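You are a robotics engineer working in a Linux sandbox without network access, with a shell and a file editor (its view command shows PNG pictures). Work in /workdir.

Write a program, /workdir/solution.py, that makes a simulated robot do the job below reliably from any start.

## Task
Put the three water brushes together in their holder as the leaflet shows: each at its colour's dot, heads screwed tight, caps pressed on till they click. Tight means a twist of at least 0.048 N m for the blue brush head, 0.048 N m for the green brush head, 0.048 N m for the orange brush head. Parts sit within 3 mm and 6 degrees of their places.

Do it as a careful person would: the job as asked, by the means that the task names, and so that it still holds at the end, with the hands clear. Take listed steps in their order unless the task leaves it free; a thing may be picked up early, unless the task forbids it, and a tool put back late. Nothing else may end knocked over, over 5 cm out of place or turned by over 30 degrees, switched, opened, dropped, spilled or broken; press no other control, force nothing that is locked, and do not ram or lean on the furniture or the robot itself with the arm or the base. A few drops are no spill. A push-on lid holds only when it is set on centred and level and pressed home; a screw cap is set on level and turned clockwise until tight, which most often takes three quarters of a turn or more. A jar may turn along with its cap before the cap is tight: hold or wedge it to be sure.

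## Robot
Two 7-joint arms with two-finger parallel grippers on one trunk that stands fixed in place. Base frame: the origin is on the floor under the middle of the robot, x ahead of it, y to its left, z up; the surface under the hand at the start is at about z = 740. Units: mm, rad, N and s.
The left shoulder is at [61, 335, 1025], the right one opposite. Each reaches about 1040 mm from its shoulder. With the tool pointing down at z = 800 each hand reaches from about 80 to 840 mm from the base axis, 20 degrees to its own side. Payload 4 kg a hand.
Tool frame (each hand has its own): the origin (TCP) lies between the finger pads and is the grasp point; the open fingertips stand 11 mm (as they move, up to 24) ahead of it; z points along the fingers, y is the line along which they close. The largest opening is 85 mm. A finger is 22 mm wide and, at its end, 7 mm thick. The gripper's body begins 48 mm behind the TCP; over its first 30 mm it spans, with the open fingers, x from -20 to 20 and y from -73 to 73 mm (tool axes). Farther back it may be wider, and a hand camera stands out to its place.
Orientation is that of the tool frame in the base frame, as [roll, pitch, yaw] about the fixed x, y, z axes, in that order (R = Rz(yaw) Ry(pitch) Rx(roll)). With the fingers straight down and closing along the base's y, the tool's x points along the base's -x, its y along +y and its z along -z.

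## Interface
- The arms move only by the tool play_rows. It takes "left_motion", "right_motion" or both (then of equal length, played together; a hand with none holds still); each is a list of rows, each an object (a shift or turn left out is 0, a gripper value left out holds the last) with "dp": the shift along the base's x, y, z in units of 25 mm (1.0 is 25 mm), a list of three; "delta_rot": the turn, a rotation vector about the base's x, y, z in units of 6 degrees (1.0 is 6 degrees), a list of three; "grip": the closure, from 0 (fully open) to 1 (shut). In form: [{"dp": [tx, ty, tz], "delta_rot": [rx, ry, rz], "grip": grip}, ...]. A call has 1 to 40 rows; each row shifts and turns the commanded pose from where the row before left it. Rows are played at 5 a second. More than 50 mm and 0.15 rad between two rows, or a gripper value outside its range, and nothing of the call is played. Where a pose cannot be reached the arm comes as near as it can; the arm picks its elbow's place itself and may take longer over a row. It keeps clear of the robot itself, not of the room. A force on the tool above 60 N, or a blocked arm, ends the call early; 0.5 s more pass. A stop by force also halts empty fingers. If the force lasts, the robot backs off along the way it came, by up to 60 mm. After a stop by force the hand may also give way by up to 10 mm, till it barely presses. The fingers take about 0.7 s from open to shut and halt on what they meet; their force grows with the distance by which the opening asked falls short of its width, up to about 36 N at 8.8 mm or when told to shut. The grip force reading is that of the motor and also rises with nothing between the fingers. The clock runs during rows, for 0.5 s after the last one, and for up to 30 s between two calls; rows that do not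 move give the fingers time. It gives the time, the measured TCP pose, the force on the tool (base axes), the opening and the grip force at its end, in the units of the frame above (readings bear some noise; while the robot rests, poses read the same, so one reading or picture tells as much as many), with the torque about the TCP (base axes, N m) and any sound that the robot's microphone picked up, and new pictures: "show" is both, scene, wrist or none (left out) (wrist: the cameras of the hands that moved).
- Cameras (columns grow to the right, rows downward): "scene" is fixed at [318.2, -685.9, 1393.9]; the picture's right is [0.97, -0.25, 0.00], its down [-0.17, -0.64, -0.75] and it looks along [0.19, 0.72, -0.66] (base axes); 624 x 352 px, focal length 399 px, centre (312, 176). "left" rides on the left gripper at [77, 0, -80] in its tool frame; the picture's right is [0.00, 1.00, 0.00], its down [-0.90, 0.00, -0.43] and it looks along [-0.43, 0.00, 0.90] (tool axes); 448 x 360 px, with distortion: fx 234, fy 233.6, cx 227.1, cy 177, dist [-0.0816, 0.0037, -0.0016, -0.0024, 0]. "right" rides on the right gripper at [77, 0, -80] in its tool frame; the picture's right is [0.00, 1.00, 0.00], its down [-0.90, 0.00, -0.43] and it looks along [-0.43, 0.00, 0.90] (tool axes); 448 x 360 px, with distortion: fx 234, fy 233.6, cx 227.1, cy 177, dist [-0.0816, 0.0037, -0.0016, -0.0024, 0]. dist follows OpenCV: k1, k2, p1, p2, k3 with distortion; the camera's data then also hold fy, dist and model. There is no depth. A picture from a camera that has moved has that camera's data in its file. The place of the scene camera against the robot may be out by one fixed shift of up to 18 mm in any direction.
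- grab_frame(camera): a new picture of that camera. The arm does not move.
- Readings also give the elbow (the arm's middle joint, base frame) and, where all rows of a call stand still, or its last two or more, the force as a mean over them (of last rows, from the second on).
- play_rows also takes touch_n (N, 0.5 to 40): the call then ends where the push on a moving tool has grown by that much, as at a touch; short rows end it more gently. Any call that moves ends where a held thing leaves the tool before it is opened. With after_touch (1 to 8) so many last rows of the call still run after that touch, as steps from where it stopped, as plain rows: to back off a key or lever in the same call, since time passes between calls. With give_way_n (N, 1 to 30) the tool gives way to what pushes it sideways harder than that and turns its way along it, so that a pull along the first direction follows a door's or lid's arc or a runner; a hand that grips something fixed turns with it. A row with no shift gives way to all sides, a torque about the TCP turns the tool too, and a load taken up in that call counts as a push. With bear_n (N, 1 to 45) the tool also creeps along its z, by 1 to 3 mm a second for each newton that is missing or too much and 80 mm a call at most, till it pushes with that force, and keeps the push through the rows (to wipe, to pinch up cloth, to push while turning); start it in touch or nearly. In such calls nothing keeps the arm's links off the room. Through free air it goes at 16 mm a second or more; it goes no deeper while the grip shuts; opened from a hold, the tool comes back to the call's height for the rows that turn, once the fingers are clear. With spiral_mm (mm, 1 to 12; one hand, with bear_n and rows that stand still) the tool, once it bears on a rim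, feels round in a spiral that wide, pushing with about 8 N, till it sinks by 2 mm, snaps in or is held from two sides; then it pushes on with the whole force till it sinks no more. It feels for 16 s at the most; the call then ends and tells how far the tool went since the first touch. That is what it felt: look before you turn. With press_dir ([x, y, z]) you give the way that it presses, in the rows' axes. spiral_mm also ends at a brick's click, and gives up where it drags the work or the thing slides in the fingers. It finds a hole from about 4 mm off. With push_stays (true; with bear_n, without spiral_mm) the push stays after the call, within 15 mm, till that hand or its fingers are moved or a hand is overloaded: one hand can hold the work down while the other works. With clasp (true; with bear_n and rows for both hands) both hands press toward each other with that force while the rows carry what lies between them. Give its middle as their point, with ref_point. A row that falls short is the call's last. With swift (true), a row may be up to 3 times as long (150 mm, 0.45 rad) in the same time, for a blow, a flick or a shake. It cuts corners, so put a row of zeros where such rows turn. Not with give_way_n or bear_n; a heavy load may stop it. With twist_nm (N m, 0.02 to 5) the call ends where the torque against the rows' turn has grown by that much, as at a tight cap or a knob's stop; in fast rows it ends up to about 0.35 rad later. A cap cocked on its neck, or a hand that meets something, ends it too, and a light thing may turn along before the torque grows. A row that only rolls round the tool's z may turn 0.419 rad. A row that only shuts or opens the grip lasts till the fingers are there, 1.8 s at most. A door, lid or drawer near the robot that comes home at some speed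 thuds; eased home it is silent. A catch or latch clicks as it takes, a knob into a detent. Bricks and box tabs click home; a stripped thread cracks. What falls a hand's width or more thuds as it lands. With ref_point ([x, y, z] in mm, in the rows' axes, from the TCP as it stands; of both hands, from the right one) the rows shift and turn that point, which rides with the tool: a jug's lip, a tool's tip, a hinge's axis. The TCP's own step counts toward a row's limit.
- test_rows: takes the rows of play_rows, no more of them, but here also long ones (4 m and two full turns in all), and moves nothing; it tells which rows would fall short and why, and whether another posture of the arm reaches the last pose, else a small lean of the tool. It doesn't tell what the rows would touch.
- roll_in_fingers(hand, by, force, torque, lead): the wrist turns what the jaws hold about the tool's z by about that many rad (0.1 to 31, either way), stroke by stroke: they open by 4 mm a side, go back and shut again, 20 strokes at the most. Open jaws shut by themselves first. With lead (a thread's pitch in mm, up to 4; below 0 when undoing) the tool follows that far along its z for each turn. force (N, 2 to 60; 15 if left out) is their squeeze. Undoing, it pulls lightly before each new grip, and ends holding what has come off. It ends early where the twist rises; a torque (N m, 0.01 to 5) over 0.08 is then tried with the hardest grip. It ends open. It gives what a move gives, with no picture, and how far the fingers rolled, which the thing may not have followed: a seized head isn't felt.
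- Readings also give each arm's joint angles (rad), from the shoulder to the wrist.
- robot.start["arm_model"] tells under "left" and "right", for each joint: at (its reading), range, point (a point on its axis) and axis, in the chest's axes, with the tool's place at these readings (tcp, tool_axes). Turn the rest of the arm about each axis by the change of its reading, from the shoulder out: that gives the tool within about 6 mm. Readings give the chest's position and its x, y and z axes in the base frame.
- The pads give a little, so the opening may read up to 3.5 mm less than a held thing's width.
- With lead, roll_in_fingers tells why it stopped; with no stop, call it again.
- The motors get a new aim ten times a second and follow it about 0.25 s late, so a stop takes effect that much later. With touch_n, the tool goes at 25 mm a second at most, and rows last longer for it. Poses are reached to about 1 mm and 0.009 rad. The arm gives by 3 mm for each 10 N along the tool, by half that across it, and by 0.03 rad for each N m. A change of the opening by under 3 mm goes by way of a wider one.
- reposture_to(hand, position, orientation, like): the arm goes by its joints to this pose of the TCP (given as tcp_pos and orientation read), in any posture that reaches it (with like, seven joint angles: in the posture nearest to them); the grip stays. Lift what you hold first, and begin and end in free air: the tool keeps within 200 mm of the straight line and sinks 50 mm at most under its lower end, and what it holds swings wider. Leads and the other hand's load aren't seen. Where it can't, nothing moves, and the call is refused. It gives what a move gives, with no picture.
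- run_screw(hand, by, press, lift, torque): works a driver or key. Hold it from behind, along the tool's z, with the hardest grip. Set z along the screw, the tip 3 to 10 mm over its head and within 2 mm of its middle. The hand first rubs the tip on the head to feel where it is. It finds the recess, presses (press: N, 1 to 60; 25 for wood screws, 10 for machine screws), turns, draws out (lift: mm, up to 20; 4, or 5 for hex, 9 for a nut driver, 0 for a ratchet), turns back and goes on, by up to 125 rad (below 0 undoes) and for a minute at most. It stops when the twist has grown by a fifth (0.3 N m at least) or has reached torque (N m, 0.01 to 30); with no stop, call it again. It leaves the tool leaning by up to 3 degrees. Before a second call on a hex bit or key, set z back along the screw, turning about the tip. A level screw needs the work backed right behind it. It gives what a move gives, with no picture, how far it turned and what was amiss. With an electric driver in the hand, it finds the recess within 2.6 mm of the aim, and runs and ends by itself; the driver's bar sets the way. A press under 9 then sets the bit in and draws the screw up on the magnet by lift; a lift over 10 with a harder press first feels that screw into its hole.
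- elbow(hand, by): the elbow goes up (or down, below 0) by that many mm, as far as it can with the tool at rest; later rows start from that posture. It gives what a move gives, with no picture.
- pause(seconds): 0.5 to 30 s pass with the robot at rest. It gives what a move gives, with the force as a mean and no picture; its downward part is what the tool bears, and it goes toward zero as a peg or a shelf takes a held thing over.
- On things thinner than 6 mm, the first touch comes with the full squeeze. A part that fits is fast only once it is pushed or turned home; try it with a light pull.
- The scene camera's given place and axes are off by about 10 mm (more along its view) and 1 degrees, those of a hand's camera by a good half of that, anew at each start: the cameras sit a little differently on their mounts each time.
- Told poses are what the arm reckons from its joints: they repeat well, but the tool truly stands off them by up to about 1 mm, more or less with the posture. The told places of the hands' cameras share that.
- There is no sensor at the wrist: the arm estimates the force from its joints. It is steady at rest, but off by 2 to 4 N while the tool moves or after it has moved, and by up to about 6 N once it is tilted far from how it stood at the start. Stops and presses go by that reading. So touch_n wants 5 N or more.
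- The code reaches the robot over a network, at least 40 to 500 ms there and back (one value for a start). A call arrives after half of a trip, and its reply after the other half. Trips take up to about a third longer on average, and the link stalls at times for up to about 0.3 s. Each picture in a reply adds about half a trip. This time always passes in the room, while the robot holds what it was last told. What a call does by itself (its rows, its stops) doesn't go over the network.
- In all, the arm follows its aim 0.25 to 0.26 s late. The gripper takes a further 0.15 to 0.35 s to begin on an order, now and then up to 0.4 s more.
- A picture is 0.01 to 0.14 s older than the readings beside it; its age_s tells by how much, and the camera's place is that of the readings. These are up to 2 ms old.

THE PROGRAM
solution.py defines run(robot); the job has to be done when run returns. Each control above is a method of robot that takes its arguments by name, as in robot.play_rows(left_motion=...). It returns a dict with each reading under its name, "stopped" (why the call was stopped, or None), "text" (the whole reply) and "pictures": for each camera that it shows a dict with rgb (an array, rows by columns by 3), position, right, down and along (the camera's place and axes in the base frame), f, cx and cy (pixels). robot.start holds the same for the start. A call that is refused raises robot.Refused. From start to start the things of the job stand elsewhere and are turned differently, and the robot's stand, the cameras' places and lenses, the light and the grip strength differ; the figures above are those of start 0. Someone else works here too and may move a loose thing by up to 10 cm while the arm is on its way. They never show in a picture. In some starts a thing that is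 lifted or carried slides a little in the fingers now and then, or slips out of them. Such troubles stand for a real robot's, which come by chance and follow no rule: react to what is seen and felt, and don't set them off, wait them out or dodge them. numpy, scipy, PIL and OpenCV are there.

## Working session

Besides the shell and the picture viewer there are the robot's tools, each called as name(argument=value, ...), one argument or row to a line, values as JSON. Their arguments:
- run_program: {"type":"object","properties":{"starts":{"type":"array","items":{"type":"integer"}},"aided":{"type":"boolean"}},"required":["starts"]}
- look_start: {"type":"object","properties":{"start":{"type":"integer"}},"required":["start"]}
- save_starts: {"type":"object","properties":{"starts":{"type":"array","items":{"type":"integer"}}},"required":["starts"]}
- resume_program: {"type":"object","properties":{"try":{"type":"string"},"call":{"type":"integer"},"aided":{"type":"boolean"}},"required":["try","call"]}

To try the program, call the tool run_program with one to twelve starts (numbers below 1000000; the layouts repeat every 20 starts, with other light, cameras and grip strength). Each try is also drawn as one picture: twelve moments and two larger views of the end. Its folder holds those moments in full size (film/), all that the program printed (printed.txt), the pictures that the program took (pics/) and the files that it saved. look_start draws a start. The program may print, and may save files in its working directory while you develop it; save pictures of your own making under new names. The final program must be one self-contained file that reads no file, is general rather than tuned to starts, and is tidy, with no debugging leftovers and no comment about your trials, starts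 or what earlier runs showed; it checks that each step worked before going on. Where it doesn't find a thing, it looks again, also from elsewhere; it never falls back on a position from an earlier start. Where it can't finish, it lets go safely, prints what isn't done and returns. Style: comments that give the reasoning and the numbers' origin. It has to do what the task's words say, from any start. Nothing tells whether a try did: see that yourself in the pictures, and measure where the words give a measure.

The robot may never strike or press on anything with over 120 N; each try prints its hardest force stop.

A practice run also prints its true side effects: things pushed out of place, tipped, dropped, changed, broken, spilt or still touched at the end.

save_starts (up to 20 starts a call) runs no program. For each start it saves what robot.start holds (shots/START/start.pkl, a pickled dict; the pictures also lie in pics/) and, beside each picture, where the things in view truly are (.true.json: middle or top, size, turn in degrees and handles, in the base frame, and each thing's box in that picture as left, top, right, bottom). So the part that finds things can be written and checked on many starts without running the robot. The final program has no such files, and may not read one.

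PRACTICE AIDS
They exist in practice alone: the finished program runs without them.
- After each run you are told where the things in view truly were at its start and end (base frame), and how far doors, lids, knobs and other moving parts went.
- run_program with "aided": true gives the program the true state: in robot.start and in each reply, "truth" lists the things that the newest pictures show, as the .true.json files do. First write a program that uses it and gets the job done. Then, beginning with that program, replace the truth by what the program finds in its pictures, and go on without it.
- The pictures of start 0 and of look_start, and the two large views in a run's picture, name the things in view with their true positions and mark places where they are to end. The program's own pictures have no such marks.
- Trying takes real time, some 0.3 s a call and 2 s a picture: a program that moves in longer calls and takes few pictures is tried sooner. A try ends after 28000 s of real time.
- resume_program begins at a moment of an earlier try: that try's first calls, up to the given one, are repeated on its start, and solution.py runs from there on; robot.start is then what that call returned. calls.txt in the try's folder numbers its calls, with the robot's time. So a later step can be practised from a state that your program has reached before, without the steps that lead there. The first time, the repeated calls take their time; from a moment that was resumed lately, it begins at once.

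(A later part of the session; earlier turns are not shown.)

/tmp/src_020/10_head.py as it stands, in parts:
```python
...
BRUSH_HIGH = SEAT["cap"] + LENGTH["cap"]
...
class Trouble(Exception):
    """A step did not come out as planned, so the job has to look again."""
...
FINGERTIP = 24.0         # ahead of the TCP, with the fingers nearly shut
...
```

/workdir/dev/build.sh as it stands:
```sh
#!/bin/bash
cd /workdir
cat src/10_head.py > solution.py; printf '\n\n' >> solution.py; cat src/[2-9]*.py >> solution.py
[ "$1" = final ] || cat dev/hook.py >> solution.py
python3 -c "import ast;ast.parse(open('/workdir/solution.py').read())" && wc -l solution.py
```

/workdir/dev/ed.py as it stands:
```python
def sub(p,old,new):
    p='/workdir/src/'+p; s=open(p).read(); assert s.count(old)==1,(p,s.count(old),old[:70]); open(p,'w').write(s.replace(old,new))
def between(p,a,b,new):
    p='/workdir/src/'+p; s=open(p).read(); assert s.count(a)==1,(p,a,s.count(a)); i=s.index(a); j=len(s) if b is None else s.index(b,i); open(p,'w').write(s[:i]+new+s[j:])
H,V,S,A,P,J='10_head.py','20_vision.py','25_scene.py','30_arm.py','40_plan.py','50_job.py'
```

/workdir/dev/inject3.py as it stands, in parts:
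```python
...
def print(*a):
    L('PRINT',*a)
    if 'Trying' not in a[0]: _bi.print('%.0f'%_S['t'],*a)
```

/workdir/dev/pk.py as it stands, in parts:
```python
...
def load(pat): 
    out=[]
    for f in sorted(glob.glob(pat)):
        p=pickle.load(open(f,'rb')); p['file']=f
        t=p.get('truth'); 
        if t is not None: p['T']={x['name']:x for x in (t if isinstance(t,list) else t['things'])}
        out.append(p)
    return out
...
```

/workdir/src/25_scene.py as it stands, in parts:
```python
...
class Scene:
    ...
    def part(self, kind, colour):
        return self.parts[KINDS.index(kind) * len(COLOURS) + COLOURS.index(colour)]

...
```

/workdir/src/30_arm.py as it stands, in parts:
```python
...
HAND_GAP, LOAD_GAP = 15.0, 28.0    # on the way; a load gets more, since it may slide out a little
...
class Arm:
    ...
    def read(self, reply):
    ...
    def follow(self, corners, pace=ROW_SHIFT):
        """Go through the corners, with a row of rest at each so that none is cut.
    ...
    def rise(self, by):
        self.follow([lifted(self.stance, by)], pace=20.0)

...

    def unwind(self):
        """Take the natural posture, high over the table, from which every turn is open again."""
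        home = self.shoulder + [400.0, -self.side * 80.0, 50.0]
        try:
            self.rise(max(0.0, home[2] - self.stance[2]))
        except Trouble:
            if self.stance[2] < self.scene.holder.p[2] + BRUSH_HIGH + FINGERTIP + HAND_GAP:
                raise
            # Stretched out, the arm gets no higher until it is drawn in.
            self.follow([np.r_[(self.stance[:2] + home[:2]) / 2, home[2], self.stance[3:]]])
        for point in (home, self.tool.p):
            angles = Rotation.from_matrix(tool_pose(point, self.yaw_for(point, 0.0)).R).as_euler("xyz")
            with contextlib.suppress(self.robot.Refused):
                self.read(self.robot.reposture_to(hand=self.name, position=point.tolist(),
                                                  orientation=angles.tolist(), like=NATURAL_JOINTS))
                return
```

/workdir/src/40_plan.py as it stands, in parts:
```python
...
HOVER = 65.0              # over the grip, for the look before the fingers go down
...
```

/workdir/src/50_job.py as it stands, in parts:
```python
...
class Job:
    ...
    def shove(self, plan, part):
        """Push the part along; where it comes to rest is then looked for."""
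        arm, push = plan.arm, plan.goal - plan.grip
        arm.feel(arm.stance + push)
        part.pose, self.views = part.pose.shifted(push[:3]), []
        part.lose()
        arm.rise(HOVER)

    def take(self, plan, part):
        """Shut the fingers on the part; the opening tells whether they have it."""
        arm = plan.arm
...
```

```bash
cd /workdir; cat src/25_scene.py; cat dev/hook.py; cat dev/f.sh
```

```text
# ---------------------------------------------------------------------------- the scene

SURE = 0.7      # outline match that tells a part; a head taken for a cap gets about half
NEAR = 420.0    # from farther off, a part is under 8 px wide
# How far a fit may shift (mm) and turn (rad) a part, in the part's own axes.
STANDING_SPREAD = (6.0, 6.0, 0.05, 0.001, 0.001, 1e-4)
LYING_SPREAD = (0.05, 6.0, 6.0, 0.2, 0.001, 1e-4)
EDGE_SPREAD = (6.0, 0.05, 6.0, 0.001, 0.2, 1e-4)
FREE_SPREAD = (10.0, 10.0, 10.0, 0.4, 0.4, 1e-4)


def lying(middle, yaw, kind, edge=False):
    """A lying part whose coloured middle is at `middle`; its x points down, or its y if on edge."""
    axes = about_z(yaw) @ about_y(90) @ about_z(90 * edge)
    return Pose(middle - MIDDLE[kind] * axes[:, 2], axes)


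def on_edge(pose):
    """Whether a lying barrel rests on its narrow side, as it may after a fall."""
    return abs(pose.R[2, 1]) > 0.7


def is_standing(pose):
    return abs(pose.lean - 90) > 60


def upright(kind, pose):
    """A standing part's pose as if it stood on its foot; a cap looks the same either way."""
    return end_for_end(kind, pose) if pose.lean > 90 else pose


def beads(kind, pose):
    """A part as a row of balls, each as (x, y, z, radius)."""
    heights = np.linspace(4.0, LENGTH[kind] - 4.0, int(LENGTH[kind] / 8))
    rings = np.vstack(SHAPE[kind])
    return np.c_[pose.along(heights), np.interp(heights, rings[:, 0], rings[:, 1]) + 0.5]


def rim_points(xs, ys, z):
    x, y = (np.arange(low, high + 1, 6.0) for low, high in (xs, ys))
    return ([(a, b, z, 0.0) for a in x for b in ys] + [(a, b, z, 0.0) for a in xs for b in y])


# What a box of the hand could meet between its corners: the edges of board and holder (from 4 mm
# down, because fingertips may pass close over them), the baskets' inner corners, pegs and brackets.
FIXED_BEADS = np.array(
    rim_points(BOARD_X, BOARD_Y, -HOLDER_HIGH - 4.0)
    + rim_points(*((-half, half) for half in HOLDER_HALF), -4.0)
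    + [(x, side * y, z, 5.0) for x, y, z, _ in rim_points((158.0, 206.0), (232.0, 280.0), 8.0) for side in (-1, 1)]
    + [(x, y, z - HOLDER_HIGH, 5.0) for x, y in PEGS + BRACKETS for z in (4.0, PEG_HIGH - 4.0)])


class Scene:
    """Where the holder and the parts are believed to be, and what the hands must keep clear of."""

    def __init__(self):
        self.holder = self.slot = None
        self.clicked = False     # whether the cap at hand was heard to click
        self.parts = [Part(kind, colour) for kind in KINDS for colour in COLOURS]

    def part(self, kind, colour):
        return self.parts[KINDS.index(kind) * len(COLOURS) + COLOURS.index(colour)]

    def seat(self, kind, colour):
        return self.holder * Pose([0.0, self.slot[colour], SEAT[kind]])

    def below(self, part):
        """The part that a head or a cap goes on."""
        return self.part(KINDS[KINDS.index(part.kind) - 1], part.colour)

    def on_seat(self, part):
        """Whether the part is on its seat already, fastened or not."""
        x, y, z = self.seat(part.kind, part.colour).local(part.pose.p)
        return part.pose.lean < 5 and np.hypot(x, y) < 5 and abs(z) < 10

    def filled(self):
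        return [colour for colour in COLOURS if self.part("barrel", colour).done]

    def move_holder(self, pose):
        """Take a new reckoning of the holder's pose, level; the parts' places go with it."""
        pose = Pose(pose.p, about_z(heading(pose.R[:, 0])))
        for part in self.parts:
            if part.done:
                part.pose = pose * self.holder.inverse() * part.pose
            elif part.pose is not None:
                part.pose = part.pose.shifted(pose.p - self.holder.p)
        self.holder = pose

    def level(self, points):
        """The height of the table, the board or the holder under each point."""
        x, y, _ = np.moveaxis(self.holder.local(points), -1, 0)
        board = (x > BOARD_X[0]) & (x < BOARD_X[1]) & (y > BOARD_Y[0]) & (y < BOARD_Y[1])
        holder = (np.abs(x) < HOLDER_HALF[0]) & (np.abs(y) < HOLDER_HALF[1])
        return self.holder.p[2] - HOLDER_HIGH * ~holder - BOARD_THICK * ~board

    def over_backdrop(self, points):
        """Each point's height over what stands behind the board, or over the wall.

        The leaflet, 420 mm wide, leans back from 60 mm behind the board, up to 215 mm above the
        holder's top. The baskets on its two sides begin 10 mm behind it, with rims 8 mm above that top.
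        """
        x, y, z = np.moveaxis(self.holder.local(points), -1, 0)
        back = x - BOARD_X[1]
        baskets = np.where((back > 10.0) & (np.abs(y) > 230.0), np.minimum(7.0 + 0.6 * back, 70.0), -1000.0)
        leaflet = np.where(np.abs(y) < 230.0, np.minimum(-52.0 + 2.2 * (back - 50.0), 225.0), -1000.0)
        return z - np.where(y > WALL_Y, 1000.0, np.maximum(baskets, leaflet))

    def behind_wood(self, eye, points):
        """Which points the holder or the board hides from the eye."""
        start, ray = self.holder.local(eye), (points - eye) @ self.holder.R + 1e-9
        hidden = np.zeros(len(points), bool)
        for low, high in (((-HOLDER_HALF[0], -HOLDER_HALF[1], -60), (*HOLDER_HALF, 0.0)),
                          ((BOARD_X[0], BOARD_Y[0], -60), (BOARD_X[1], BOARD_Y[1], -HOLDER_HIGH))):
            near, far = np.sort([(low - start) / ray, (high - start) / ray], axis=0)
            enters = near.max(axis=1)
            # Up to 3 mm of wood in the way is put down to error, so that feet still show.
            hidden |= (enters < far.min(axis=1)) & ((1 - enters) * np.linalg.norm(ray, axis=1) > 3.0)
        return hidden

    def obstacles(self, skip):
        fixed = np.c_[self.holder.at(FIXED_BEADS[:, :3]), FIXED_BEADS[:, 3]]
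        return np.vstack([fixed] + [beads(part.kind, part.pose) for part in self.parts
                                    if part is not skip and part.pose is not None])

    def around(self, part):
        """The obstacles but for the part itself and, if it stands, the peg or the brush under it."""
        balls = self.obstacles(part)
        if part and is_standing(part.pose):
            return balls[np.linalg.norm(balls[:, :2] - part.pose.p[:2], axis=1) > 7]
        return balls

    def hand_gaps(self, tools, opening, skip=None):
        """The hand's least gap to things, and its least height over the level, at these poses."""
        boxes, balls = gripper_boxes(opening), self.around(skip)
        corners = box_corners(boxes).reshape(-1, 3)
        gap = height = 100.0
        for tool in tools:
            points = tool.at(corners)
            height = min(height, (points[:, 2] - self.level(points)).min())
            gap = min(gap, self.over_backdrop(points).min())
            near = balls[np.all((balls[:, :3] > points.min(0) - 40) & (balls[:, :3] < points.max(0) + 40), 1)]
            if len(near):
                local = tool.local(near[:, :3])[:, None]
                outside = np.maximum(boxes[:, 0] - local, local - boxes[:, 1]).clip(0)
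                gap = min(gap, (np.linalg.norm(outside, axis=2).min(axis=1) - near[:, 3]).min())
        return gap, height

    def part_gaps(self, part, poses):
        """The same for a part at these poses."""
        own = np.vstack([beads(part.kind, pose) for pose in poses])
        balls = self.obstacles(part)
        gaps = cdist(own[:, :3], balls[:, :3]) - own[:, 3:] - balls[:, 3]
        return (min(gaps.min(), self.over_backdrop(own[:, :3]).min()),
                (own[:, 2] - own[:, 3] - self.level(own[:, :3])).min())

    def in_view(self, part, eye):
        """Whether both ends of the part's coloured body would show to a camera at `eye`."""
        ends = part.pose.along(np.array([0.2, 1.8]) * MIDDLE[part.kind])
        rays, balls = np.linspace(ends, eye, 25).reshape(-1, 3), self.around(part)
        return not self.behind_wood(eye, ends).any() and (cdist(rays, balls[:, :3]) - balls[:, 3]).min() > 3

    def free_spots(self, part, room, cost=lambda spot: 0.0):
        """Points on the board with that much room all round; the near and cheap ones come first."""
        spots = self.holder.at([(x, y, -HOLDER_HIGH) for x in range(-150, 71, 20) for y in range(-340, 341, 20)])
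        spots = spots[cdist(spots[:, :2], self.obstacles(part)[:, :2]).min(axis=1) > room]
        chosen = []
        for spot in sorted(spots, key=lambda spot: np.linalg.norm(spot[:2] - part.pose.p[:2]) / 500 + cost(spot)):
            if all(np.linalg.norm(spot - other) > 70 for other in chosen):
                chosen.append(spot)
        return chosen

    def rested(self, kind, pose):
        """The pose set down exactly, if it nearly stands or lies on a level; else as it is."""
        middle = pose.along(MIDDLE[kind])
        if pose.lean < 4 and abs(pose.p[2] - self.level(pose.p)) < 3:
            return Pose([*pose.p[:2], self.level(pose.p)], about_z(heading(pose.R[:, 0])))
        height = self.level(middle) + (WIDTH[kind] / 2 if on_edge(pose) else LYING_AXIS[kind])
        if abs(pose.lean - 90) < 4 and abs(middle[2] - height) < 3:
            return lying(np.r_[middle[:2], height], heading(pose.axis), kind, on_edge(pose))
        return pose

    def refit(self, sights, pose):
        """The pose fitted with its height and lean kept, which one picture is enough for.

        A lying barrel is given a quarter turn about its axis if it matches clearly better so.
        """
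        def fitted(start):
            spread = STANDING_SPREAD if is_standing(start) else EDGE_SPREAD if on_edge(start) else LYING_SPREAD
            return fit_part(sights, self.rested(sights[0].kind, start), spread)

        fit = fitted(pose)
        if sights[0].kind == "barrel" and not is_standing(pose) and 0.3 < match(sights, fit) < 0.8:
            other = fitted(pose * Pose(np.zeros(3), about_z(90)))
            if match(sights, other) > match(sights, fit) + 0.15:
                return other
        return fit

    def guesses(self, colour, sights):
        """Poses, standing or lying on each level, that would make a blob of the part's colour."""
        kind, top = sights[0].kind, self.holder.p[2]
        for sight in sights:
            view = sight.view
            for blob in view.blobs(colour, 30):
                blob = blob[sight.hidden[np.int32(blob[:, 1]), np.int32(blob[:, 0])] == 0]
                if len(blob) < 30:
                    continue
                for level in (top - HOLDER_HIGH - BOARD_THICK, top - HOLDER_HIGH, top):
                    foot = view.on_level(blob[::2], level + MIDDLE[kind]).mean(axis=0) - MIDDLE[kind] * UP
                    spots = view.on_level(blob[::2], level + LYING_AXIS[kind])
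                    middle = spots.mean(axis=0)
                    yaw = heading(np.linalg.eigh(np.cov(spots[:, :2].T))[1][:, 1])
                    if self.may_rest(foot, level):
                        yield Pose(foot, self.holder.R)
                    if self.may_rest(middle, level):
                        yield lying(middle, yaw, kind)
                        if kind == "head":
                            yield lying(middle, yaw + 180, kind)
        for place in COLOURS if kind == "barrel" else [colour]:
            yield from (self.seat(kind, place).raised(height) for height in {0.0, LOOSE[kind]})

    def may_rest(self, point, level):
        """Whether that level is at hand there, on the part of the table that is not built over."""
        x, y, _ = self.holder.local(point)
        around = point + 4.0 * np.array([(1, 1, 0), (1, -1, 0), (-1, 1, 0), (-1, -1, 0)])
        return -230 < x < 205 and abs(y) < 650 and np.any(np.abs(self.level(around) - level) < 1)

    def best_fits(self, sights, guesses):
        """The most promising of the guesses, fitted, each with its match; the best comes first."""
        tried = []
        for guess in sorted(guesses, key=lambda pose: -match(sights, pose, slack=1.0)):
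            if len(tried) < 8 and not any(
                    np.linalg.norm(guess.p - t.p) < 8 and angle_between(guess.axis, t.axis) < 15 for t in tried):
                tried.append(guess)
        fits = [self.refit(sights, guess) for guess in tried]
        return sorted(((pose, match(sights, pose)) for pose in fits), key=lambda fit: -fit[1])

    def rival_match(self, sights, pose):
        """How well a head would match in a cap's place, or a cap in a head's.

        In one view, what seems to lie may as well stand, a little nearer along the same ray.
        """
        kind = sights[0].kind
        if kind == "barrel":
            return 0.0
        other, middle = "cap" if kind == "head" else "head", pose.along(MIDDLE[kind])
        if is_standing(pose):
            guesses = [upright(kind, pose)]
        else:
            guesses = [lying(middle, heading(sign * pose.axis), other) for sign in (1, -1)]
            for sight in sights:
                on_ray = sight.view.on_level(sight.view.project(middle), self.level(middle) + MIDDLE[other])
                guesses.append(Pose(on_ray - MIDDLE[other] * UP, self.holder.R))
        return self.best_fits([sight.taken_for(other) for sight in sights], guesses)[0][1]

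    def search(self, part, views):
        """Look for a part anywhere in the pictures; gives its pose or None."""
        sights = [Sight(self, view, part) for view in views]

        def showing(pose):
            return sum(sight.share(pose) > 0.6 and np.linalg.norm(pose.p - sight.view.camera.p) < NEAR
                       for sight in sights)

        def holds(pose, least):
            score = match(sights, pose)
            return score >= least and score > self.rival_match(sights, pose)

        def is_sunk(pose):
            return not is_standing(pose) and self.part_gaps(part, [pose])[1] < -4

        fits = [pose for pose, _ in self.best_fits(sights, self.guesses(part.colour, sights)) if showing(pose)]
        # A part that leans on something has all its freedoms, so it takes two views and a closer match.
        leaning = (fit_part(sights, pose, FREE_SPREAD, (12, 7, 3, 2))
                   for pose in fits[:4] if not is_standing(pose) and showing(pose) > 1)
        pose = next((pose for pose in fits if holds(pose, SURE)), None)
        if pose is None or is_sunk(pose):
            pose = next((pose for pose in leaning if not is_sunk(pose) and holds(pose, SURE + 0.1)), pose)
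        if pose is not None and part.kind == "barrel" and not is_standing(pose) and neck_sign(sights, pose) < 0:
            return end_for_end(part.kind, pose)
        return pose


# ============================ dev hook
import pickle as _pk, functools as _ft, traceback as _tb, builtins as _bi
np.set_printoptions(suppress=True,precision=1,linewidth=250)
_log=open('log.txt','w'); _S={'t':0,'T':{},'n':0,'d':0}
def L(*a): _bi.print('%6.1f'%_S['t'],' '*_S['d'],*a,file=_log,flush=True)
def print(*a): L('PRINT',*a); _bi.print('%.0f'%_S['t'],*a)
def _tp(part):
    t=_S['T'].get(f'{part.colour} brush {part.kind}')
    return None if t is None else (t['centre'],t['yaw'],t['tilt'],t['foot_top_z'][0])
def _est(part):
    P=part.pose
    return None if P is None else (P.along(LENGTH[part.kind]/2).round(1).tolist(),round(heading(P.axis)) if P.lean>1 else 0,round(P.lean,1))
def _f(a):
    if isinstance(a,Part): return a.name
    if isinstance(a,Arm): return a.name
    if isinstance(a,Plan): return f'Plan({a.cost:.2f} {a.arm.name} {a.grip} {a.opening} {a.purpose} {a.goal})'
    if isinstance(a,View): return f'v{getattr(a,"n",0)}'
    if isinstance(a,Pose): return f'P{a.p}'
    if isinstance(a,(list,tuple)): return '['+','.join(map(_f,a))+']'
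    return str(a)
def _wrap(cls,name,after=None,before=True):
    fn=getattr(cls,name)
    @_ft.wraps(fn)
    def w(self,*a,**k):
        if before: L(name,getattr(self,'name',''),*map(_f,a),k or '')
        _S['d']+=1
        try: r=fn(self,*a,**k)
        except Exception as e:
            if not isinstance(e,Trouble): L(_tb.format_exc())
            raise
        finally: _S['d']-=1
        if after: after(self,r,*a)
        return r
    setattr(cls,name,w)
_read=Arm.read
def _r(self,reply):
    _S['t']=reply['clock']; n=self.name
    ex=[l[:150] for l in reply['text'].split('\n') if l and not l.startswith(('clock','left_','right_','chest','left joints allow','right joints allow'))]
    try: return _read(self,reply)
    finally: L('.',n[0],self.stance,'w',self.opening,'F',reply[n+'_contact_force'],'j',np.degrees(reply[n+'_joint angles']).round().astype(int).tolist(),'el',np.round(reply[n+'_elbow']).astype(int).tolist(),*ex)
Arm.read=_r
def _look(self):
    r=self.robot.grab_frame(camera=self.name); p=r['pictures'][self.name]
    v=View(p,self.lens,self.tool,self.opening); _S['n']+=1; v.n=_S['n']
    if 'truth' in r: _S['T']={t['name']:t for t in r['truth']}
    sc=self.scene
    _pk.dump(dict(p,cam=self.name,tcp=self.tool.p,R=self.tool.R,width=self.opening,truth=r.get('truth'),seat=self.lens.seat,cast=self.lens.cast,
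        holder=(sc.holder.p,sc.holder.R),parts=[(q.pose and (q.pose.p,q.pose.R),q.done) for q in sc.parts]),open('v%03d.pkl'%v.n,'wb'))
    L('LOOK',v.n,*(['load',self.load.part.name,_est(self.load.part),'true',_tp(self.load.part)] if self.load else []))
    return v
Arm.look=_look
for _n in ('find','approach','shove','mount','put_down','screw','check_mouth','park','advance','inspect','withdraw'):
    if hasattr(Job,_n): _wrap(Job,_n)
_wrap(Job,'learn_camera',lambda j,r,a:L('CAL',a.name,a.lens.seat*[1,1,1,57,57,57],j.scene.holder.p,round(heading(j.scene.holder.R[:,0]),2),_S['T'].get('brush holder',{}).get('centre')))
def _conf(j,r,part,view):
    s=[Sight(j.scene,view,part)]; L('CONF',part.name,_est(part),_tp(part),'m %.2f r %.2f'%(match(s,part.pose),j.scene.rival_match(s,part.pose)))
_wrap(Job,'confirm',_conf,False)
_wrap(Job,'seat_in_view',lambda j,r,part,*a:L('SEAT',part.name,r.p,'nominal',j.scene.seat(part.kind,part.colour).p,'true',_tp(j.scene.part('barrel',part.colour))),False)
_wrap(Scene,'search',lambda s,r,part,views:L('SEARCH',part.name,_f(views),r and (r.along(LENGTH[part.kind]/2),round(r.lean),'%.2f'%match([Sight(s,v,part) for v in views],r)),_tp(part)),False)
_wrap(Sight,'foot_offset',lambda s,r,*a:L('FOOT',r and round(r,2)),False)
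_wrap(Arm,'reaches',lambda s,r,c:None if r else L('NOREACH',_f(c)),False)
_wrap(Arm,'feel',lambda s,r,*a:s.load and L('FELT',s.load.part.name,'foot over seat %.1f'%(s.load.part.pose.p[2]-s.scene.seat(s.load.part.kind,s.load.part.colour).p[2]),r))

_wrap(Arm,'unwind')
#!/bin/bash
# f.sh run t0 t1 [pattern]
awk -v a=$2 -v b=$3 '$1>=a && $1<=b' /workdir/runs/$1/log.txt | grep -E "${4:-.}" | sed 's/ j \[.*el \[[^]]*\]//; s/  */ /g; s/the force on the tool changed.*/TOUCH/' | cut -c1-${W:-210}
```

```bash
cd /workdir; ls runs | tail -30; ls -d runs/021*; for d in runs/021*; do echo == $d; grep -E "PRINT" $d/log.txt | cut -c1-130 | uniq -f1 | head -24; done; cat dev/inject3.py; cat dev/t6.py
```

```text
019_start80
019_start81
019_start82
019_start84
019_start89
019_start90
019_start92
019_start93
019_start94
019_start95
020_start100
020_start101
020_start102
020_start103
020_start104
020_start105
020_start106
020_start107
020_start108
020_start109
020_start110
020_start111
021_start60
021_start61
021_start63
021_start64
021_start65
021_start66
021_start68
021_start69
runs/021_start60
runs/021_start61
runs/021_start63
runs/021_start64
runs/021_start65
runs/021_start66
runs/021_start68
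runs/021_start69
== runs/021_start60
 125.2  PRINT Trying again: slipped.
 144.1  PRINT Trying again: no grip on the orange barrel was found.
 379.9  PRINT Trying again: slipped.
 415.8  PRINT Trying again: the green barrel lies on another side than it seemed to.
 597.3  PRINT Trying again: no way to the seat of the green head was found.
 597.3  PRINT Trying again: no place was found to put the green head down.
 597.3  PRINT Stopped: no place was found to put the green head down.
 627.3  PRINT Stopped: the left arm did not get where it was sent.
 627.3  PRINT Not done: orange barrel, orange head, green head, blue head, orange cap, green cap, blue cap.
== runs/021_start61
 265.9  PRINT Trying again: slipped.
 501.6  PRINT Trying again: the green head slipped out of the fingers.
 576.8  PRINT Trying again: no place was found to put the green head down.
 981.2  PRINT Trying again: slipped.
1089.5  PRINT Trying again: the way to the orange cap has changed.
1276.1  PRINT Trying again: slipped.
1461.0  PRINT Trying again: no grip on the blue cap was found.
2086.0  PRINT Not done: blue cap.
== runs/021_start63
 748.3  PRINT Trying again: slipped.
 916.0  PRINT Trying again: no grip on the green cap was found.
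1265.5  PRINT Trying again: slipped.
1502.2  PRINT Trying again: no grip on the green cap was found.
1825.7  PRINT Not done: green cap.
== runs/021_start64
 174.5  PRINT Trying again: slipped.
1097.6  PRINT Trying again: the fingers did not close on the green cap.
1298.2  PRINT Trying again: slipped.
1313.8  PRINT Trying again: the blue cap is not where it was.
1556.3  PRINT All three brushes are put together.
== runs/021_start65
 155.8  PRINT Trying again: slipped.
1213.8  PRINT All three brushes are put together.
== runs/021_start66
 222.1  PRINT Trying again: slipped.
 273.2  PRINT Trying again: the way to the orange head has changed.
 303.8  PRINT Trying again: the orange head slipped out of the fingers.
 304.6  PRINT Trying again: the left arm was stopped on its way.
 344.4  PRINT Trying again: no place was found to put the orange head down.
 826.2  PRINT Trying again: slipped.
1115.2  PRINT Trying again: the green cap slipped out of the fingers.
1494.4  PRINT Trying again: the blue cap slipped out of the fingers.
1637.8  PRINT All three brushes are put together.
== runs/021_start68
 749.4  PRINT Trying again: slipped.
 787.4  PRINT Trying again: the way to the orange cap has changed.
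1007.4  PRINT Trying again: slipped.
1236.5  PRINT All three brushes are put together.
== runs/021_start69
 431.9  PRINT Trying again: slipped.
 472.5  PRINT Trying again: no grip on the green head was found.
 796.2  PRINT Trying again: slipped.
1141.3  PRINT Trying again: no grip on the green head was found.
1312.5  PRINT Not done: green head, green cap.

# ============================ dev: parts let fall in awkward places
_I={'rng':None,'drop':set()}
_run0=run
def run(robot):
    rng=_I['rng']=np.random.default_rng(int(abs(robot.start['left_tcp_pos'][0])*10))
    _I['drop']={f'{c} {k}' for k,p in zip(KINDS,(0.25,0.3,1)) for c in COLOURS if rng.random()<p}
    _run0(robot)
_set_on=Job.set_on
def _so(self,arm):
    part=arm.load.part; rng=_I['rng']; sc=self.scene
    if part.name in _I['drop']:
        _I['drop'].discard(part.name); strip=part.kind!='barrel' and rng.random()<0.55
        for _ in range(600):
            x,y=(rng.uniform(158,175),rng.uniform(-170,170)) if strip else (rng.choice([-1,1])*rng.uniform(45,58),rng.uniform(-70,70))
            m=sc.holder.at([x,y,0]); m[2]=sc.level(m)+rng.uniform(28,50)
            tilt=arm.load.lying_tilt if part.kind=='barrel' else arm.load.upright_tilt+rng.choice([-35,35])
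            g=placing(arm.load.held.along(MIDDLE[part.kind]),m,rng.uniform(0,360),tilt)
            if stance_cost(arm,g,34,part)<1.3 and sc.part_gaps(part,[tool_at(g)*arm.load.held])[0]>4 and arm.travel(g):
                L('INJECT drop',part.name,round(x),round(y))
                self.robot.play_rows(**{arm.name+'_motion':[{'grip':0.6}]})
                arm.load=None; part.lose(); arm.rise(60)
                raise Trouble('slipped')
    return _set_on(self,arm)
Job.set_on=_so
def print(*a):
    L('PRINT',*a)
    if 'Trying' not in a[0]: _bi.print('%.0f'%_S['t'],*a)
exec(open('/workdir/dev/lib.py').read())
for f in sorted(glob.glob('/workdir/src/[3-9]*.py')): exec(compile(open(f).read(),f,'exec'))
import json
np.set_printoptions(precision=0)
class Fake:
    class Refused(Exception): pass
    def test_rows(s,**k): return {'text':'every row is in reach'}
def layout(s):
    r=Fake(); r.start=pickle.load(open(f'shots/{s}/start.pkl','rb')); T={}
    for f in glob.glob(f'shots/{s}/pics/*.true.json'):
        t=json.load(open(f)); t=t if isinstance(t,list) else t['things']
        for x in t: T[x['name']]=x
    j=Job(r); sc=j.scene; sc.holder=Pose(np.array(T['brush holder']['centre'])+[0,0,17]); sc.slot=dict(zip(COLOURS,SLOTS))
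    for p in sc.parts:
        t=T.get(f'{p.colour} brush {p.kind}')
        if t: p.pose=sc.rested(p.kind,true_pose(t,p.kind))
    return j
if __name__=='__main__':
  for s in range(20):
    j=layout(s); sc=j.scene; o=[]; t0=time.time()
    for p in sc.parts:
        if p.pose is None: o.append('?'); continue
        busy=j.arms[p.kind!='barrel']
        pl=next(plans(p,j.arms,busy),None)
        o.append('NONE' if pl is None else f"{pl.arm.name[0]}{pl.purpose[0]}{pl.cost:.1f}/{pl.grip[4]:.0f}"+('n' if pl.opening<30 else '')+('' if plan_works(pl,p) else '!'))
        p.pose=sc.seat(p.kind,p.colour); p.done=True
    print(s,sc.holder.p[:2],*o,round(time.time()-t0,1))
```

```bash
cd /workdir; W=260 dev/f.sh 021_start60 500 630 | grep -vE "^ ?[0-9.]+ \. " | cut -c1-250 | head -60; awk '$1>=590 && $1<=630' runs/021_start60/log.txt | grep -E " \. " | cut -c1-220 | tail -8
```

```text
 501.1 LOOK 48
 501.1 advance blue barrel 
 501.1 unwind left 
 525.8 approach Plan(1.19 left [527.7 210.3 785.3 0.4 30. ] 30.0 mount [513.6 30.1 826.5 0.3 -60. ]) blue barrel 
 538.1 LOOK 49
 538.1 CONF blue barrel ([515.4, 210.5, 763.5], 0, 90.0) ([514.0, 210.0, 764.0], -90.0, 90, 758.0) m 0.96 r 0.00
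 543.6 feel left [527.4 210.6 789.3 0.3 30. ] {'pace': 5.0}
 547.1 LOOK 50
 547.1 CONF blue barrel ([515.1, 210.5, 763.5], 1, 90.0) ([514.0, 210.0, 764.0], -90.0, 90, 758.0) m 0.97 r 0.00
 547.1 feel left [527.1 210.6 785.3 0.5 30. ] 
 549.9 mount left 
 562.5 LOOK 51 load blue barrel ([534.8, 29.5, 869.9], 0, 0.2) true ([534.0, 30.0, 867.0], -89.0, 0, 818.0)
 562.5 FOOT 3.73
 562.5 SEAT blue barrel [536.1 29.3 765. ] nominal [535.4 30.2 765. ] true ([534.0, 30.0, 867.0], -89.0, 0, 818.0)
 562.5 feel left [514.9 29.2 857.5 0.3 -60. ] {'pace': 5.0}
 564.6 FELT blue barrel foot over seat 31.6 None
 565.7 feel left [514.9 29.2 817.5 0.3 -60. ] 
 570.0 FELT blue barrel foot over seat 4.2 None
 572.7 LOOK 52
 572.7 advance green head 
 572.7 NOREACH [[515.2 29.3 916. -0.1 -60.2],[ 466.7 -198.7 916. 285. 0. ],[ 466.7 -198.7 851. 285. 0. ],[ 466.7 -198.7 786. 285. 0. ],[ 466.7 -198.7 941. 285. 0. ],[535.7 -29.8 941. 177.1 -0. ],[535.7 -29.8 884. 177.1 -0. ]]
 572.7 NOREACH [[515.2 29.3 916. -0.1 -60.2],[ 466.7 -198.7 916. 285. 0. ],[ 466.7 -198.7 851. 285. 0. ],[ 466.7 -198.7 786. 285. 0. ],[ 466.7 -198.7 941. 285. 0. ],[ 535.7 -29.8 941. -182.9 -0. ],[ 535.7 -29.8 884. -182.9 -0. ]]
 572.7 approach Plan(1.36 left [ 466.7 -198.7 786. 285. 0. ] 30.0 mount [535.7 -29.8 884. 177.1 -0. ]) green head 
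 572.7 NOREACH [[515.2 29.3 916. -0.1 -60.2],[ 466.7 -198.7 916. 285. 0. ],[ 466.7 -198.7 851. 285. 0. ],[ 466.7 -198.7 786. 285. 0. ]]
 583.2 LOOK 53
 583.2 CONF green head ([465.9, -199.9, 783.0], 0, 0.0) ([465.0, -200.0, 784.0], -90.0, 0, 758.0) m 0.87 r 0.58
 588.8 feel left [ 465.9 -199.9 790. -75. 0. ] {'pace': 5.0}
 592.2 LOOK 54
 592.2 CONF green head ([465.9, -199.6, 783.0], 0, 0.0) ([465.0, -200.0, 784.0], -90.0, 0, 758.0) m 0.89 r 0.60
 592.2 feel left [ 465.9 -199.6 786. -75. 0. ] 
 597.3 mount left 
 597.3 NOREACH [[ 465.7 -199.4 941. -75.1 -0.1],[535.9 -29.8 941. 177.1 -0.1],[535.9 -29.8 923.4 177.1 -0.1],[535.9 -29.8 884.4 177.1 -0.1]]
 597.3 NOREACH [[ 465.7 -199.4 941. -75.1 -0.1],[ 535.9 -29.8 941. -182.9 -0.1],[ 535.9 -29.8 923.4 -182.9 -0.1],[ 535.9 -29.8 884.4 -182.9 -0.1]]
 597.3 NOREACH [[ 465.7 -199.4 941. -75.1 -0.1],[535.9 -29.9 941. 162.1 -0.1],[535.9 -29.9 923.4 162.1 -0.1],[535.9 -29.9 884.4 162.1 -0.1]]
 597.3 NOREACH [[ 465.7 -199.4 941. -75.1 -0.1],[ 535.9 -29.9 941. -197.9 -0.1],[ 535.9 -29.9 923.4 -197.9 -0.1],[ 535.9 -29.9 884.4 -197.9 -0.1]]
 597.3 NOREACH [[ 465.7 -199.4 941. -75.1 -0.1],[535.9 -29.9 941. 147.1 -0.1],[535.9 -29.9 923.4 147.1 -0.1],[535.9 -29.9 884.4 147.1 -0.1]]
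 597.3 NOREACH [[ 465.7 -199.4 941. -75.1 -0.1],[ 535.9 -29.9 941. -212.9 -0.1],[ 535.9 -29.9 923.4 -212.9 -0.1],[ 535.9 -29.9 884.4 -212.9 -0.1]]
 597.3 PRINT Trying again: no way to the seat of the green head was found.
 597.3 put_down left [stand,lay] 
 597.3 NOREACH [[ 465.7 -199.4 850.4 -75.1 -0.1],[ 406.6 -190.2 851.4 240. -0.1],[ 406.6 -190.2 851.4 240. -0.1],[ 406.6 -190.2 781.4 240. -0.1]]
 597.3 NOREACH [[ 465.7 -199.4 850.4 -75.1 -0.1],[ 406.6 -190.2 851.4 -120. -0.1],[ 406.6 -190.2 851.4 -120. -0.1],[ 406.6 -190.2 781.4 -120. -0.1]]
 597.3 NOREACH [[ 465.7 -199.4 850.4 -75.1 -0.1],[ 406.7 -190.3 851.4 210. -0.1],[ 406.7 -190.3 851.4 210. -0.1],[ 406.7 -190.3 781.4 210. -0.1]]
 597.3 NOREACH [[ 465.7 -199.4 850.4 -75.1 -0.1],[ 406.7 -190.3 851.4 -150. -0.1],[ 406.7 -190.3 851.4 -150. -0.1],[ 406.7 -190.3 781.4 -150. -0.1]]
 597.3 NOREACH [[ 465.7 -199.4 850.4 -75.1 -0.1],[ 406.2 -190.4 851.4 0. -0.1],[ 406.2 -190.4 851.4 0. -0.1],[ 406.2 -190.4 781.4 0. -0.1]]
 597.3 NOREACH [[ 465.7 -199.4 850.4 -75.1 -0.1],[ 406.2 -190.4 851.4 360. -0.1],[ 406.2 -190.4 851.4 360. -0.1],[ 406.2 -190.4 781.4 360. -0.1]]
 597.3 PRINT Trying again: no place was found to put the green head down.
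 597.3 put_down left [stand,lay] 
 597.3 NOREACH [[ 465.7 -199.4 850.4 -75.1 -0.1],[ 406.6 -190.2 851.4 240. -0.1],[ 406.6 -190.2 851.4 240. -0.1],[ 406.6 -190.2 781.4 240. -0.1]]
 597.3 NOREACH [[ 465.7 -199.4 850.4 -75.1 -0.1],[ 406.6 -190.2 851.4 -120. -0.1],[ 406.6 -190.2 851.4 -120. -0.1],[ 406.6 -190.2 781.4 -120. -0.1]]
 597.3 NOREACH [[ 465.7 -199.4 850.4 -75.1 -0.1],[ 406.7 -190.3 851.4 210. -0.1],[ 406.7 -190.3 851.4 210. -0.1],[ 406.7 -190.3 781.4 210. -0.1]]
 597.3 NOREACH [[ 465.7 -199.4 850.4 -75.1 -0.1],[ 406.7 -190.3 851.4 -150. -0.1],[ 406.7 -190.3 851.4 -150. -0.1],[ 406.7 -190.3 781.4 -150. -0.1]]
 597.3 NOREACH [[ 465.7 -199.4 850.4 -75.1 -0.1],[ 406.7 -190.4 851.4 180. -0.1],[ 406.7 -190.4 851.4 180. -0.1],[ 406.7 -190.4 781.4 180. -0.1]]
 597.3 NOREACH [[ 465.7 -199.4 850.4 -75.1 -0.1],[ 406.7 -190.4 851.4 -180. -0.1],[ 406.7 -190.4 851.4 -180. -0.1],[ 406.7 -190.4 781.4 -180. -0.1]]
 597.3 PRINT Trying again: no place was found to put the green head down.
 597.3 put_down left [stand,lay] 
 597.3 NOREACH [[ 465.7 -199.4 850.4 -75.1 -0.1],[ 406.6 -190.2 851.4 240. -0.1],[ 406.6 -190.2 851.4 240. -0.1],[ 406.6 -190.2 781.4 240. -0.1]]
 597.3 NOREACH [[ 465.7 -199.4 850.4 -75.1 -0.1],[ 406.6 -190.2 851.4 -120. -0.1],[ 406.6 -190.2 851.4 -120. -0.1],[ 406.6 -190.2 781.4 -120. -0.1]]
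 597.3 NOREACH [[ 465.7 -199.4 850.4 -75.1 -0.1],[ 406.7 -190.3 851.4 210. -0.1],[ 406.7 -190.3 851.4 210. -0.1],[ 406.7 -190.3 781.4 210. -0.1]]
 597.3 NOREACH [[ 465.7 -199.4 850.4 -75.1 -0.1],[ 406.7 -190.3 851.4 -150. -0.1],[ 406.7 -190.3 851.4 -150. -0.1],[ 406.7 -190.3 781.4 -150. -0.1]]
 597.3 NOREACH [[ 465.7 -199.4 850.4 -75.1 -0.1],[ 406.2 -190.5 851.4 30. -0.1],[ 406.2 -190.5 851.4 30. -0.1],[ 406.2 -190.5 781.4 30. -0.1]]
 594.8    . l [ 465.9 -200.2  786.2  -75.1   -0.1] w 30.0 F [-0.7, -0.2, -0.2] j [34, 89, -101, 47, 96, 99, 174] el [416, 106, 1042]
 595.8    . l [ 465.9 -199.3  786.4  -75.1   -0.1] w 30.0 F [-0.8, 0.2, 0.3] j [34, 89, -101, 48, 96, 99, 174] el [417, 107, 1042]
 597.3   . l [ 465.7 -199.4  786.4  -75.1   -0.1] w 14.8 F [-0.8, -0.4, 0.5] j [34, 89, -101, 48, 96, 99, 174] el [417, 107, 1042]
 622.5    . l [ 465.8 -199.5  786.4  -75.1   -0.1] w 14.8 F [-0.8, 0.4, 0.5] j [34, 89, -102, 48, 97, 99, 174] el [417, 107, 1038] stopped in row 3 (left hand): the force on the tool changed by as much as was asked; the 
 623.7    . l [ 465.8 -199.5  786.4  -75.1   -0.1] w 14.8 F [-0.7, 0.1, 0.8] j [34, 89, -101, 48, 97, 99, 174] el [417, 107, 1039] stopped in row 3 (left hand): the force on the tool changed by as much as was asked; the 
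 625.0   . l [ 465.8 -199.5  786.3  -75.1   -0.1] w 30.0 F [-0.4, -0.1, 0.8] j [34, 89, -101, 48, 97, 99, 174] el [417, 107, 1039]
 626.4   . l [ 466.4 -198.4  845.5  -74.7   -0.1] w 29.7 F [-0.9, 0.0, 1.3] j [35, 84, -104, 44, 96, 104, 175] el [410, 100, 1073] left hand out of reach, approached as far as the arm can: row 4 (row 4: joint 7 at its en
 627.3   . l [ 466.8 -197.8  856.7  -74.2   -0.1] w 29.7 F [1.8, -0.3, -0.2] j [35, 83, -104, 43, 96, 105, 175] el [408, 100, 1081] left hand out of reach, approached as far as the arm can: row 1 (row 1: joint 7 at its e
```

```bash
cd /workdir; W=230 dev/f.sh 021_start61 470 600 | grep -vE "^ ?[0-9.]+ \. " | cut -c1-230 | head -40; echo; W=230 dev/f.sh 021_start66 273 365 | grep -vE "^ ?[0-9.]+ \. " | cut -c1-230 | head -40
```

```text
 476.8 LOOK 36
 476.8 advance green head 
 476.8 approach Plan(0.61 left [ 342.7 -192.1 786.3 105. 0. ] 30.0 mount [485. -77.9 884.3 110. -0. ]) green head 
 481.4 LOOK 37
 481.4 CONF green head ([343.1, -191.5, 783.3], 0, 0.0) ([343.0, -194.0, 784.0], -151.0, 0, 758.0) m 0.84 r 0.51
 487.2 feel left [ 343.1 -191.5 790.3 105. 0. ] {'pace': 5.0}
 490.7 LOOK 38
 490.7 CONF green head ([343.7, -191.8, 783.3], 0, 0.0) ([343.0, -194.0, 784.0], -151.0, 0, 758.0) m 0.92 r 0.48
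 490.7 feel left [ 343.7 -191.8 786.3 105. 0. ] 
 497.2 mount left 
 501.6 PRINT Trying again: the green head slipped out of the fingers.
 501.6 advance green head 
 501.6 find [green head] 
 501.6 park left 
 514.5 LOOK 39
 516.3 LOOK 40
 516.3 SEARCH green head [v39,v40] (array([ 466.2, -210.2, 765.3]), 90, '0.94') ([465.0, -209.0, 764.0], 135.0, 101, 748.0)
 516.3 approach Plan(1.76 right [ 458.5 -219.2 786.2 229.7 20. ] 30.0 lay [ 396.1 -199.8 786.2 300. 20. ]) green head 
 525.8 LOOK 41
 525.8 CONF green head ([466.1, -208.8, 765.3], 56, 90.0) ([465.0, -209.0, 764.0], 135.0, 101, 748.0) m 0.92 r 0.77
 530.7 feel right [ 459.4 -218.6 790.2 -124.1 20. ] {'pace': 5.0}
 534.2 LOOK 42
 534.2 CONF green head ([465.7, -209.0, 765.3], 57, 90.0) ([465.0, -209.0, 764.0], 135.0, 101, 748.0) m 0.91 r 0.47
 534.2 feel right [ 459.2 -218.9 786.2 -123.4 20. ] 
 542.9 put_down right [lay] 
 546.5 feel right [ 396.5 -200.5 781.9 300. 20.6] 
 553.3 FELT green head foot over seat -90.9 None
 556.3 advance green head 
 556.3 park right 
 559.9 approach Plan(1.35 left [ 391.7 -192.1 785.3 120. 40. ] 30.0 stand [ 376.3 -219.9 780.8 0. -50. ]) green head 
 568.4 LOOK 43
 568.4 CONF green head ([390.0, -189.5, 764.8], 122, 90.0) ([390.0, -191.0, 765.0], -149.0, 91, 754.0) m 0.91 r 0.51
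 570.0 feel left [ 391.6 -192.1 788.7 121.8 40. ] {'pace': 5.0}
 573.5 LOOK 44
 573.5 CONF green head ([390.6, -189.8, 764.8], 122, 90.0) ([390.0, -191.0, 765.0], -149.0, 91, 754.0) m 0.93 r 0.43
 573.5 feel left [ 392.2 -192.4 784.7 121.9 40. ] 
 576.8 put_down left [stand] 
 576.8 NOREACH [[ 392. -192.3 866.3 122.1 39.8],[ 375.6 -218.4 866.3 360. -50.2],[ 375.6 -218.4 845.5 360. -50.2],[ 375.6 -218.4 775.5 360. -50.2]]
 576.8 NOREACH [[ 392. -192.3 866.3 122.1 39.8],[ 375.6 -218.4 866.3 0. -50.2],[ 375.6 -218.4 845.5 0. -50.2],[ 375.6 -218.4 775.5 0. -50.2]]
 576.8 NOREACH [[ 392. -192.3 866.3 122.1 39.8],[ 338. -168.7 866.3 390. -50.2],[ 338. -168.7 845.5 390. -50.2],[ 338. -168.7 775.5 390. -50.2]]

 273.2 LOOK 33
 273.2 SEARCH orange head [v33] (array([ 458.1, -211.4, 765.4]), 90, '0.92') ([460.0, -212.0, 764.0], 43.0, 100, 749.0)
 273.2 CONF orange head ([458.1, -211.4, 765.4], 113, 90.0) ([460.0, -212.0, 764.0], 43.0, 100, 749.0) m 0.92 r 0.59
 273.2 PRINT Trying again: the way to the orange head has changed.
 273.2 inspect 
 279.3 LOOK 34
 279.3 advance orange head 
 279.3 park right 
 284.7 approach Plan(1.56 left [ 459.3 -214.2 785.3 113.4 40. ] 30.0 stand [ 354.8 -229.7 780.9 0. -50. ]) orange head 
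 292.4 LOOK 35
 292.4 CONF orange head ([459.8, -212.6, 764.5], 114, 90.0) ([460.0, -212.0, 764.0], 43.0, 100, 749.0) m 0.90 r 0.48
 293.8 feel left [ 461. -215.3 788.5 113.9 40. ] {'pace': 5.0}
 297.2 LOOK 36
 297.2 CONF orange head ([459.6, -213.0, 764.5], 114, 90.0) ([460.0, -212.0, 764.0], 43.0, 100, 749.0) m 0.94 r 0.44
 297.2 feel left [ 460.8 -215.8 784.5 113.7 40. ] 
 301.9 put_down left [stand] 
 303.8 PRINT Trying again: the orange head slipped out of the fingers.
 303.8 advance orange head 
 303.8 find [orange head] 
 303.8 park left 
 304.6 PRINT Trying again: the left arm was stopped on its way.
 304.6 advance orange head 
 304.6 find [orange head] 
 304.6 park left 
 320.4 LOOK 37
 322.7 LOOK 38
 322.7 SEARCH orange head [v37,v38] (array([ 456.7, -214.5, 765.4]), 90, '0.94') ([458.0, -215.0, 764.0], 23.0, 100, 749.0)
 322.7 approach Plan(1.65 right [ 457.6 -217.3 785.3 107.6 40. ] 30.0 stand [ 465. -326.8 780.9 120. -50. ]) orange head 
 332.8 LOOK 39
 332.8 CONF orange head ([457.0, -214.3, 765.4], 103, 90.0) ([458.0, -215.0, 764.0], 23.0, 100, 749.0) m 0.91 r 0.51
 338.0 feel right [ 457.7 -217.2 789.3 -256.7 40. ] {'pace': 5.0}
 341.4 LOOK 40
 341.4 CONF orange head ([457.1, -214.6, 765.4], 103, 90.0) ([458.0, -215.0, 764.0], 23.0, 100, 749.0) m 0.94 r 0.42
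 341.4 feel right [ 457.8 -217.5 785.3 -257.2 40. ] 
 344.4 put_down right [stand] 
 344.4 PRINT Trying again: no place was found to put the orange head down.
 344.4 put_down right [stand,lay] 
 352.2 feel right [ 459.4 -317.1 780.3 300. 39.7] 
 358.8 FELT orange head foot over seat -91.0 None
 361.5 advance orange head 
```

```bash
cd /workdir; cp -r src /tmp/src_021; python3 - <<'E'
exec(open('dev/ed.py').read())
sub(S,"""        The leaflet, 420 mm wide, leans back from 60 mm behind the board, up to 215 mm above the
        holder's top. The baskets on its two sides begin 10 mm behind it, with rims 8 mm above that top.
""","""        The leaflet, 420 mm wide, leans back from 40 mm behind the board, up to 215 mm above the
        holder's top. The baskets on its two sides begin 10 mm behind it, with rims 8 mm above that top.
""")
sub(S,"-52.0 + 2.2 * (back - 50.0)","-52.0 + 2.2 * (back - 38.0)")
between(A,'''    def unwind(self):''',"""        for point in (home, self.tool.p):""",'''    def unwind(self):
        """Take the natural posture, high over the table, from which every turn is open again.

        Rising rolls the wrist a little, so one that is near its end is turned back on the way.
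        """
        home = self.shoulder + [400.0, -self.side * 80.0, 50.0]
        back = self.side * np.sign(self.roll) * max(0.0, abs(self.roll) - 140.0)
        try:
            self.follow([self.stance + [0.0, 0.0, max(0.0, home[2] - self.stance[2]), back, 0.0]], pace=20.0)
        except Trouble:
            if self.stance[2] < self.scene.holder.p[2] + BRUSH_HIGH + FINGERTIP + HAND_GAP:
                raise
            # Stretched out, the arm gets no higher until it is drawn in.
            self.follow([np.r_[(self.stance[:2] + home[:2]) / 2, home[2], self.stance[3:]]])
''')
sub(J,'''                    arm.rise(HOVER)
                    return
        raise Trouble(f"no place was found to put the {part.name} down")''','''                    arm.rise(HOVER)
                    return
        arm.unwind()             # the posture is what bars the way, if the board has room at all
        raise Trouble(f"no place was found to put the {part.name} down")''')
E
dev/build.sh; python3 dev/t6.py | tee /tmp/t6.txt | grep -cE "NONE|!"; head -5 /tmp/t6.txt; cat dev/t30.py; grep -h -A12 '"leaflet' shots/0/pics/*scene*.true.json | tr -d ' \n' | cut -c1-400
```

```text
1990 solution.py
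0
0 [535. -30.] lm1.0/30 lm1.1/40 lm1.1/30 rm0.7/0 rm0.8/0 rm0.7/0 rm0.6/0 rm0.7/0 rm0.7/0 1.8
1 [485. -80.] lm0.9/40 lm1.1/40 lm0.9/40 rm0.9/0 rm0.7/0 rm0.7/0 rm0.7/0 rm1.4/0 rm0.6/0 1.5
2 [535. -30.] lm1.0/30 lm1.1/40 lm1.1/30 rm0.7/0 rm0.7/0 rm0.7/0 rm0.6/0 rm0.6/0 rm0.7/0 1.3
3 [485.  20.] lm0.9/40 lm1.0/40 lm1.1/40 rm0.7/0 rm0.7/0 rm0.8/0 rm0.6/0 rm0.6/0 rm0.6/0 2.0
4 [435.  70.] lm0.9/40 lm1.2/50 lm2.3/40 rm1.0/0 rm0.8/0 lm1.2/0 rm0.7/0 rm0.6/0 rm0.6/0 1.8
import pickle,glob,re,sys
for run in sys.argv[1:]:
    T={int(m.group(2)):m.group(1) for l in open(f'runs/{run}/log.txt') if (m:=re.match(r'\s*([\d.]+)\s+LOOK (\d+)',l))}
    last=None;o=[];lt=0
    for f in sorted(glob.glob(f'runs/{run}/v*.pkl')):
        for x in pickle.load(open(f,'rb')).get('truth') or []:
            if 'leaflet' in x['name']:
                if last is None or abs(x['centre'][0]-last)>1: o.append(f"{lt}-{T[int(f[-7:-4])]}s:{x['centre'][0]:.0f}"); last=x['centre'][0]
                lt=T[int(f[-7:-4])]
    print(run,*o)
```

```bash
cd /workdir; python3 - <<'E'
import json,glob
for s in range(20):
    T={}
    for f in glob.glob(f'shots/{s}/pics/*.true.json'):
        t=json.load(open(f)); t=t if isinstance(t,list) else t['things']
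        for x in t: T[x['name']]=x
    h=T['brush holder']['centre']
    print(s,h,[(k,v['centre'][0]-h[0],v['centre'][1]-h[1],v.get('size'),v.get('yaw')) for k,v in T.items() if 'leaf' in k or 'stand' in k])
E
```

```text
0 [535.0, -30.0, 775.0] []
1 [485.0, -80.0, 775.0] [('water brush leaflet', 270.0, 0.0, [420.0, 193.0, 265.0], -90.0)]
2 [535.0, -30.0, 775.0] [('water brush leaflet', 267.0, -1.0, [420.0, 193.0, 265.0], -92.0)]
3 [485.0, 20.0, 775.0] [('water brush leaflet', 286.0, 4.0, [420.0, 193.0, 265.0], -90.0)]
4 [435.0, 70.0, 775.0] [('water brush leaflet', 272.0, -6.0, [420.0, 193.0, 265.0], -90.0)]
5 [435.0, -30.0, 775.0] [('water brush leaflet', 293.0, -1.0, [420.0, 193.0, 265.0], -92.0)]
6 [485.0, -30.0, 775.0] [('water brush leaflet', 263.0, 2.0, [420.0, 193.0, 265.0], -90.0)]
7 [535.0, -30.0, 775.0] []
8 [485.0, -80.0, 775.0] [('water brush leaflet', 270.0, 0.0, [420.0, 193.0, 265.0], -90.0)]
9 [485.0, 70.0, 775.0] [('water brush leaflet', 270.0, 0.0, [420.0, 193.0, 265.0], -90.0)]
10 [435.0, 120.0, 775.0] [('water brush leaflet', 286.0, 2.0, [420.0, 193.0, 265.0], -88.0)]
11 [435.0, 120.0, 775.0] [('water brush leaflet', 270.0, 0.0, [420.0, 193.0, 265.0], -90.0)]
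12 [535.0, 70.0, 775.0] []
13 [485.0, -30.0, 775.0] []
14 [535.0, -80.0, 775.0] []
15 [585.0, -80.0, 775.0] []
16 [535.0, 70.0, 775.0] []
17 [535.0, 120.0, 775.0] [('water brush leaflet', 284.0, -3.0, [420.0, 193.0, 265.0], -92.0)]
18 [435.0, -30.0, 775.0] [('water brush leaflet', 268.0, 0.0, [420.0, 193.0, 265.0], -93.0)]
19 [535.0, -80.0, 775.0] [('water brush leaflet', 270.0, 0.0, [420.0, 193.0, 265.0], -90.0)]
```

```bash
cd /workdir; dev/build.sh; cat dev/inject3.py >> solution.py; python3 -c "import ast;ast.parse(open('/workdir/solution.py').read())"
```

```text
1990 solution.py
```

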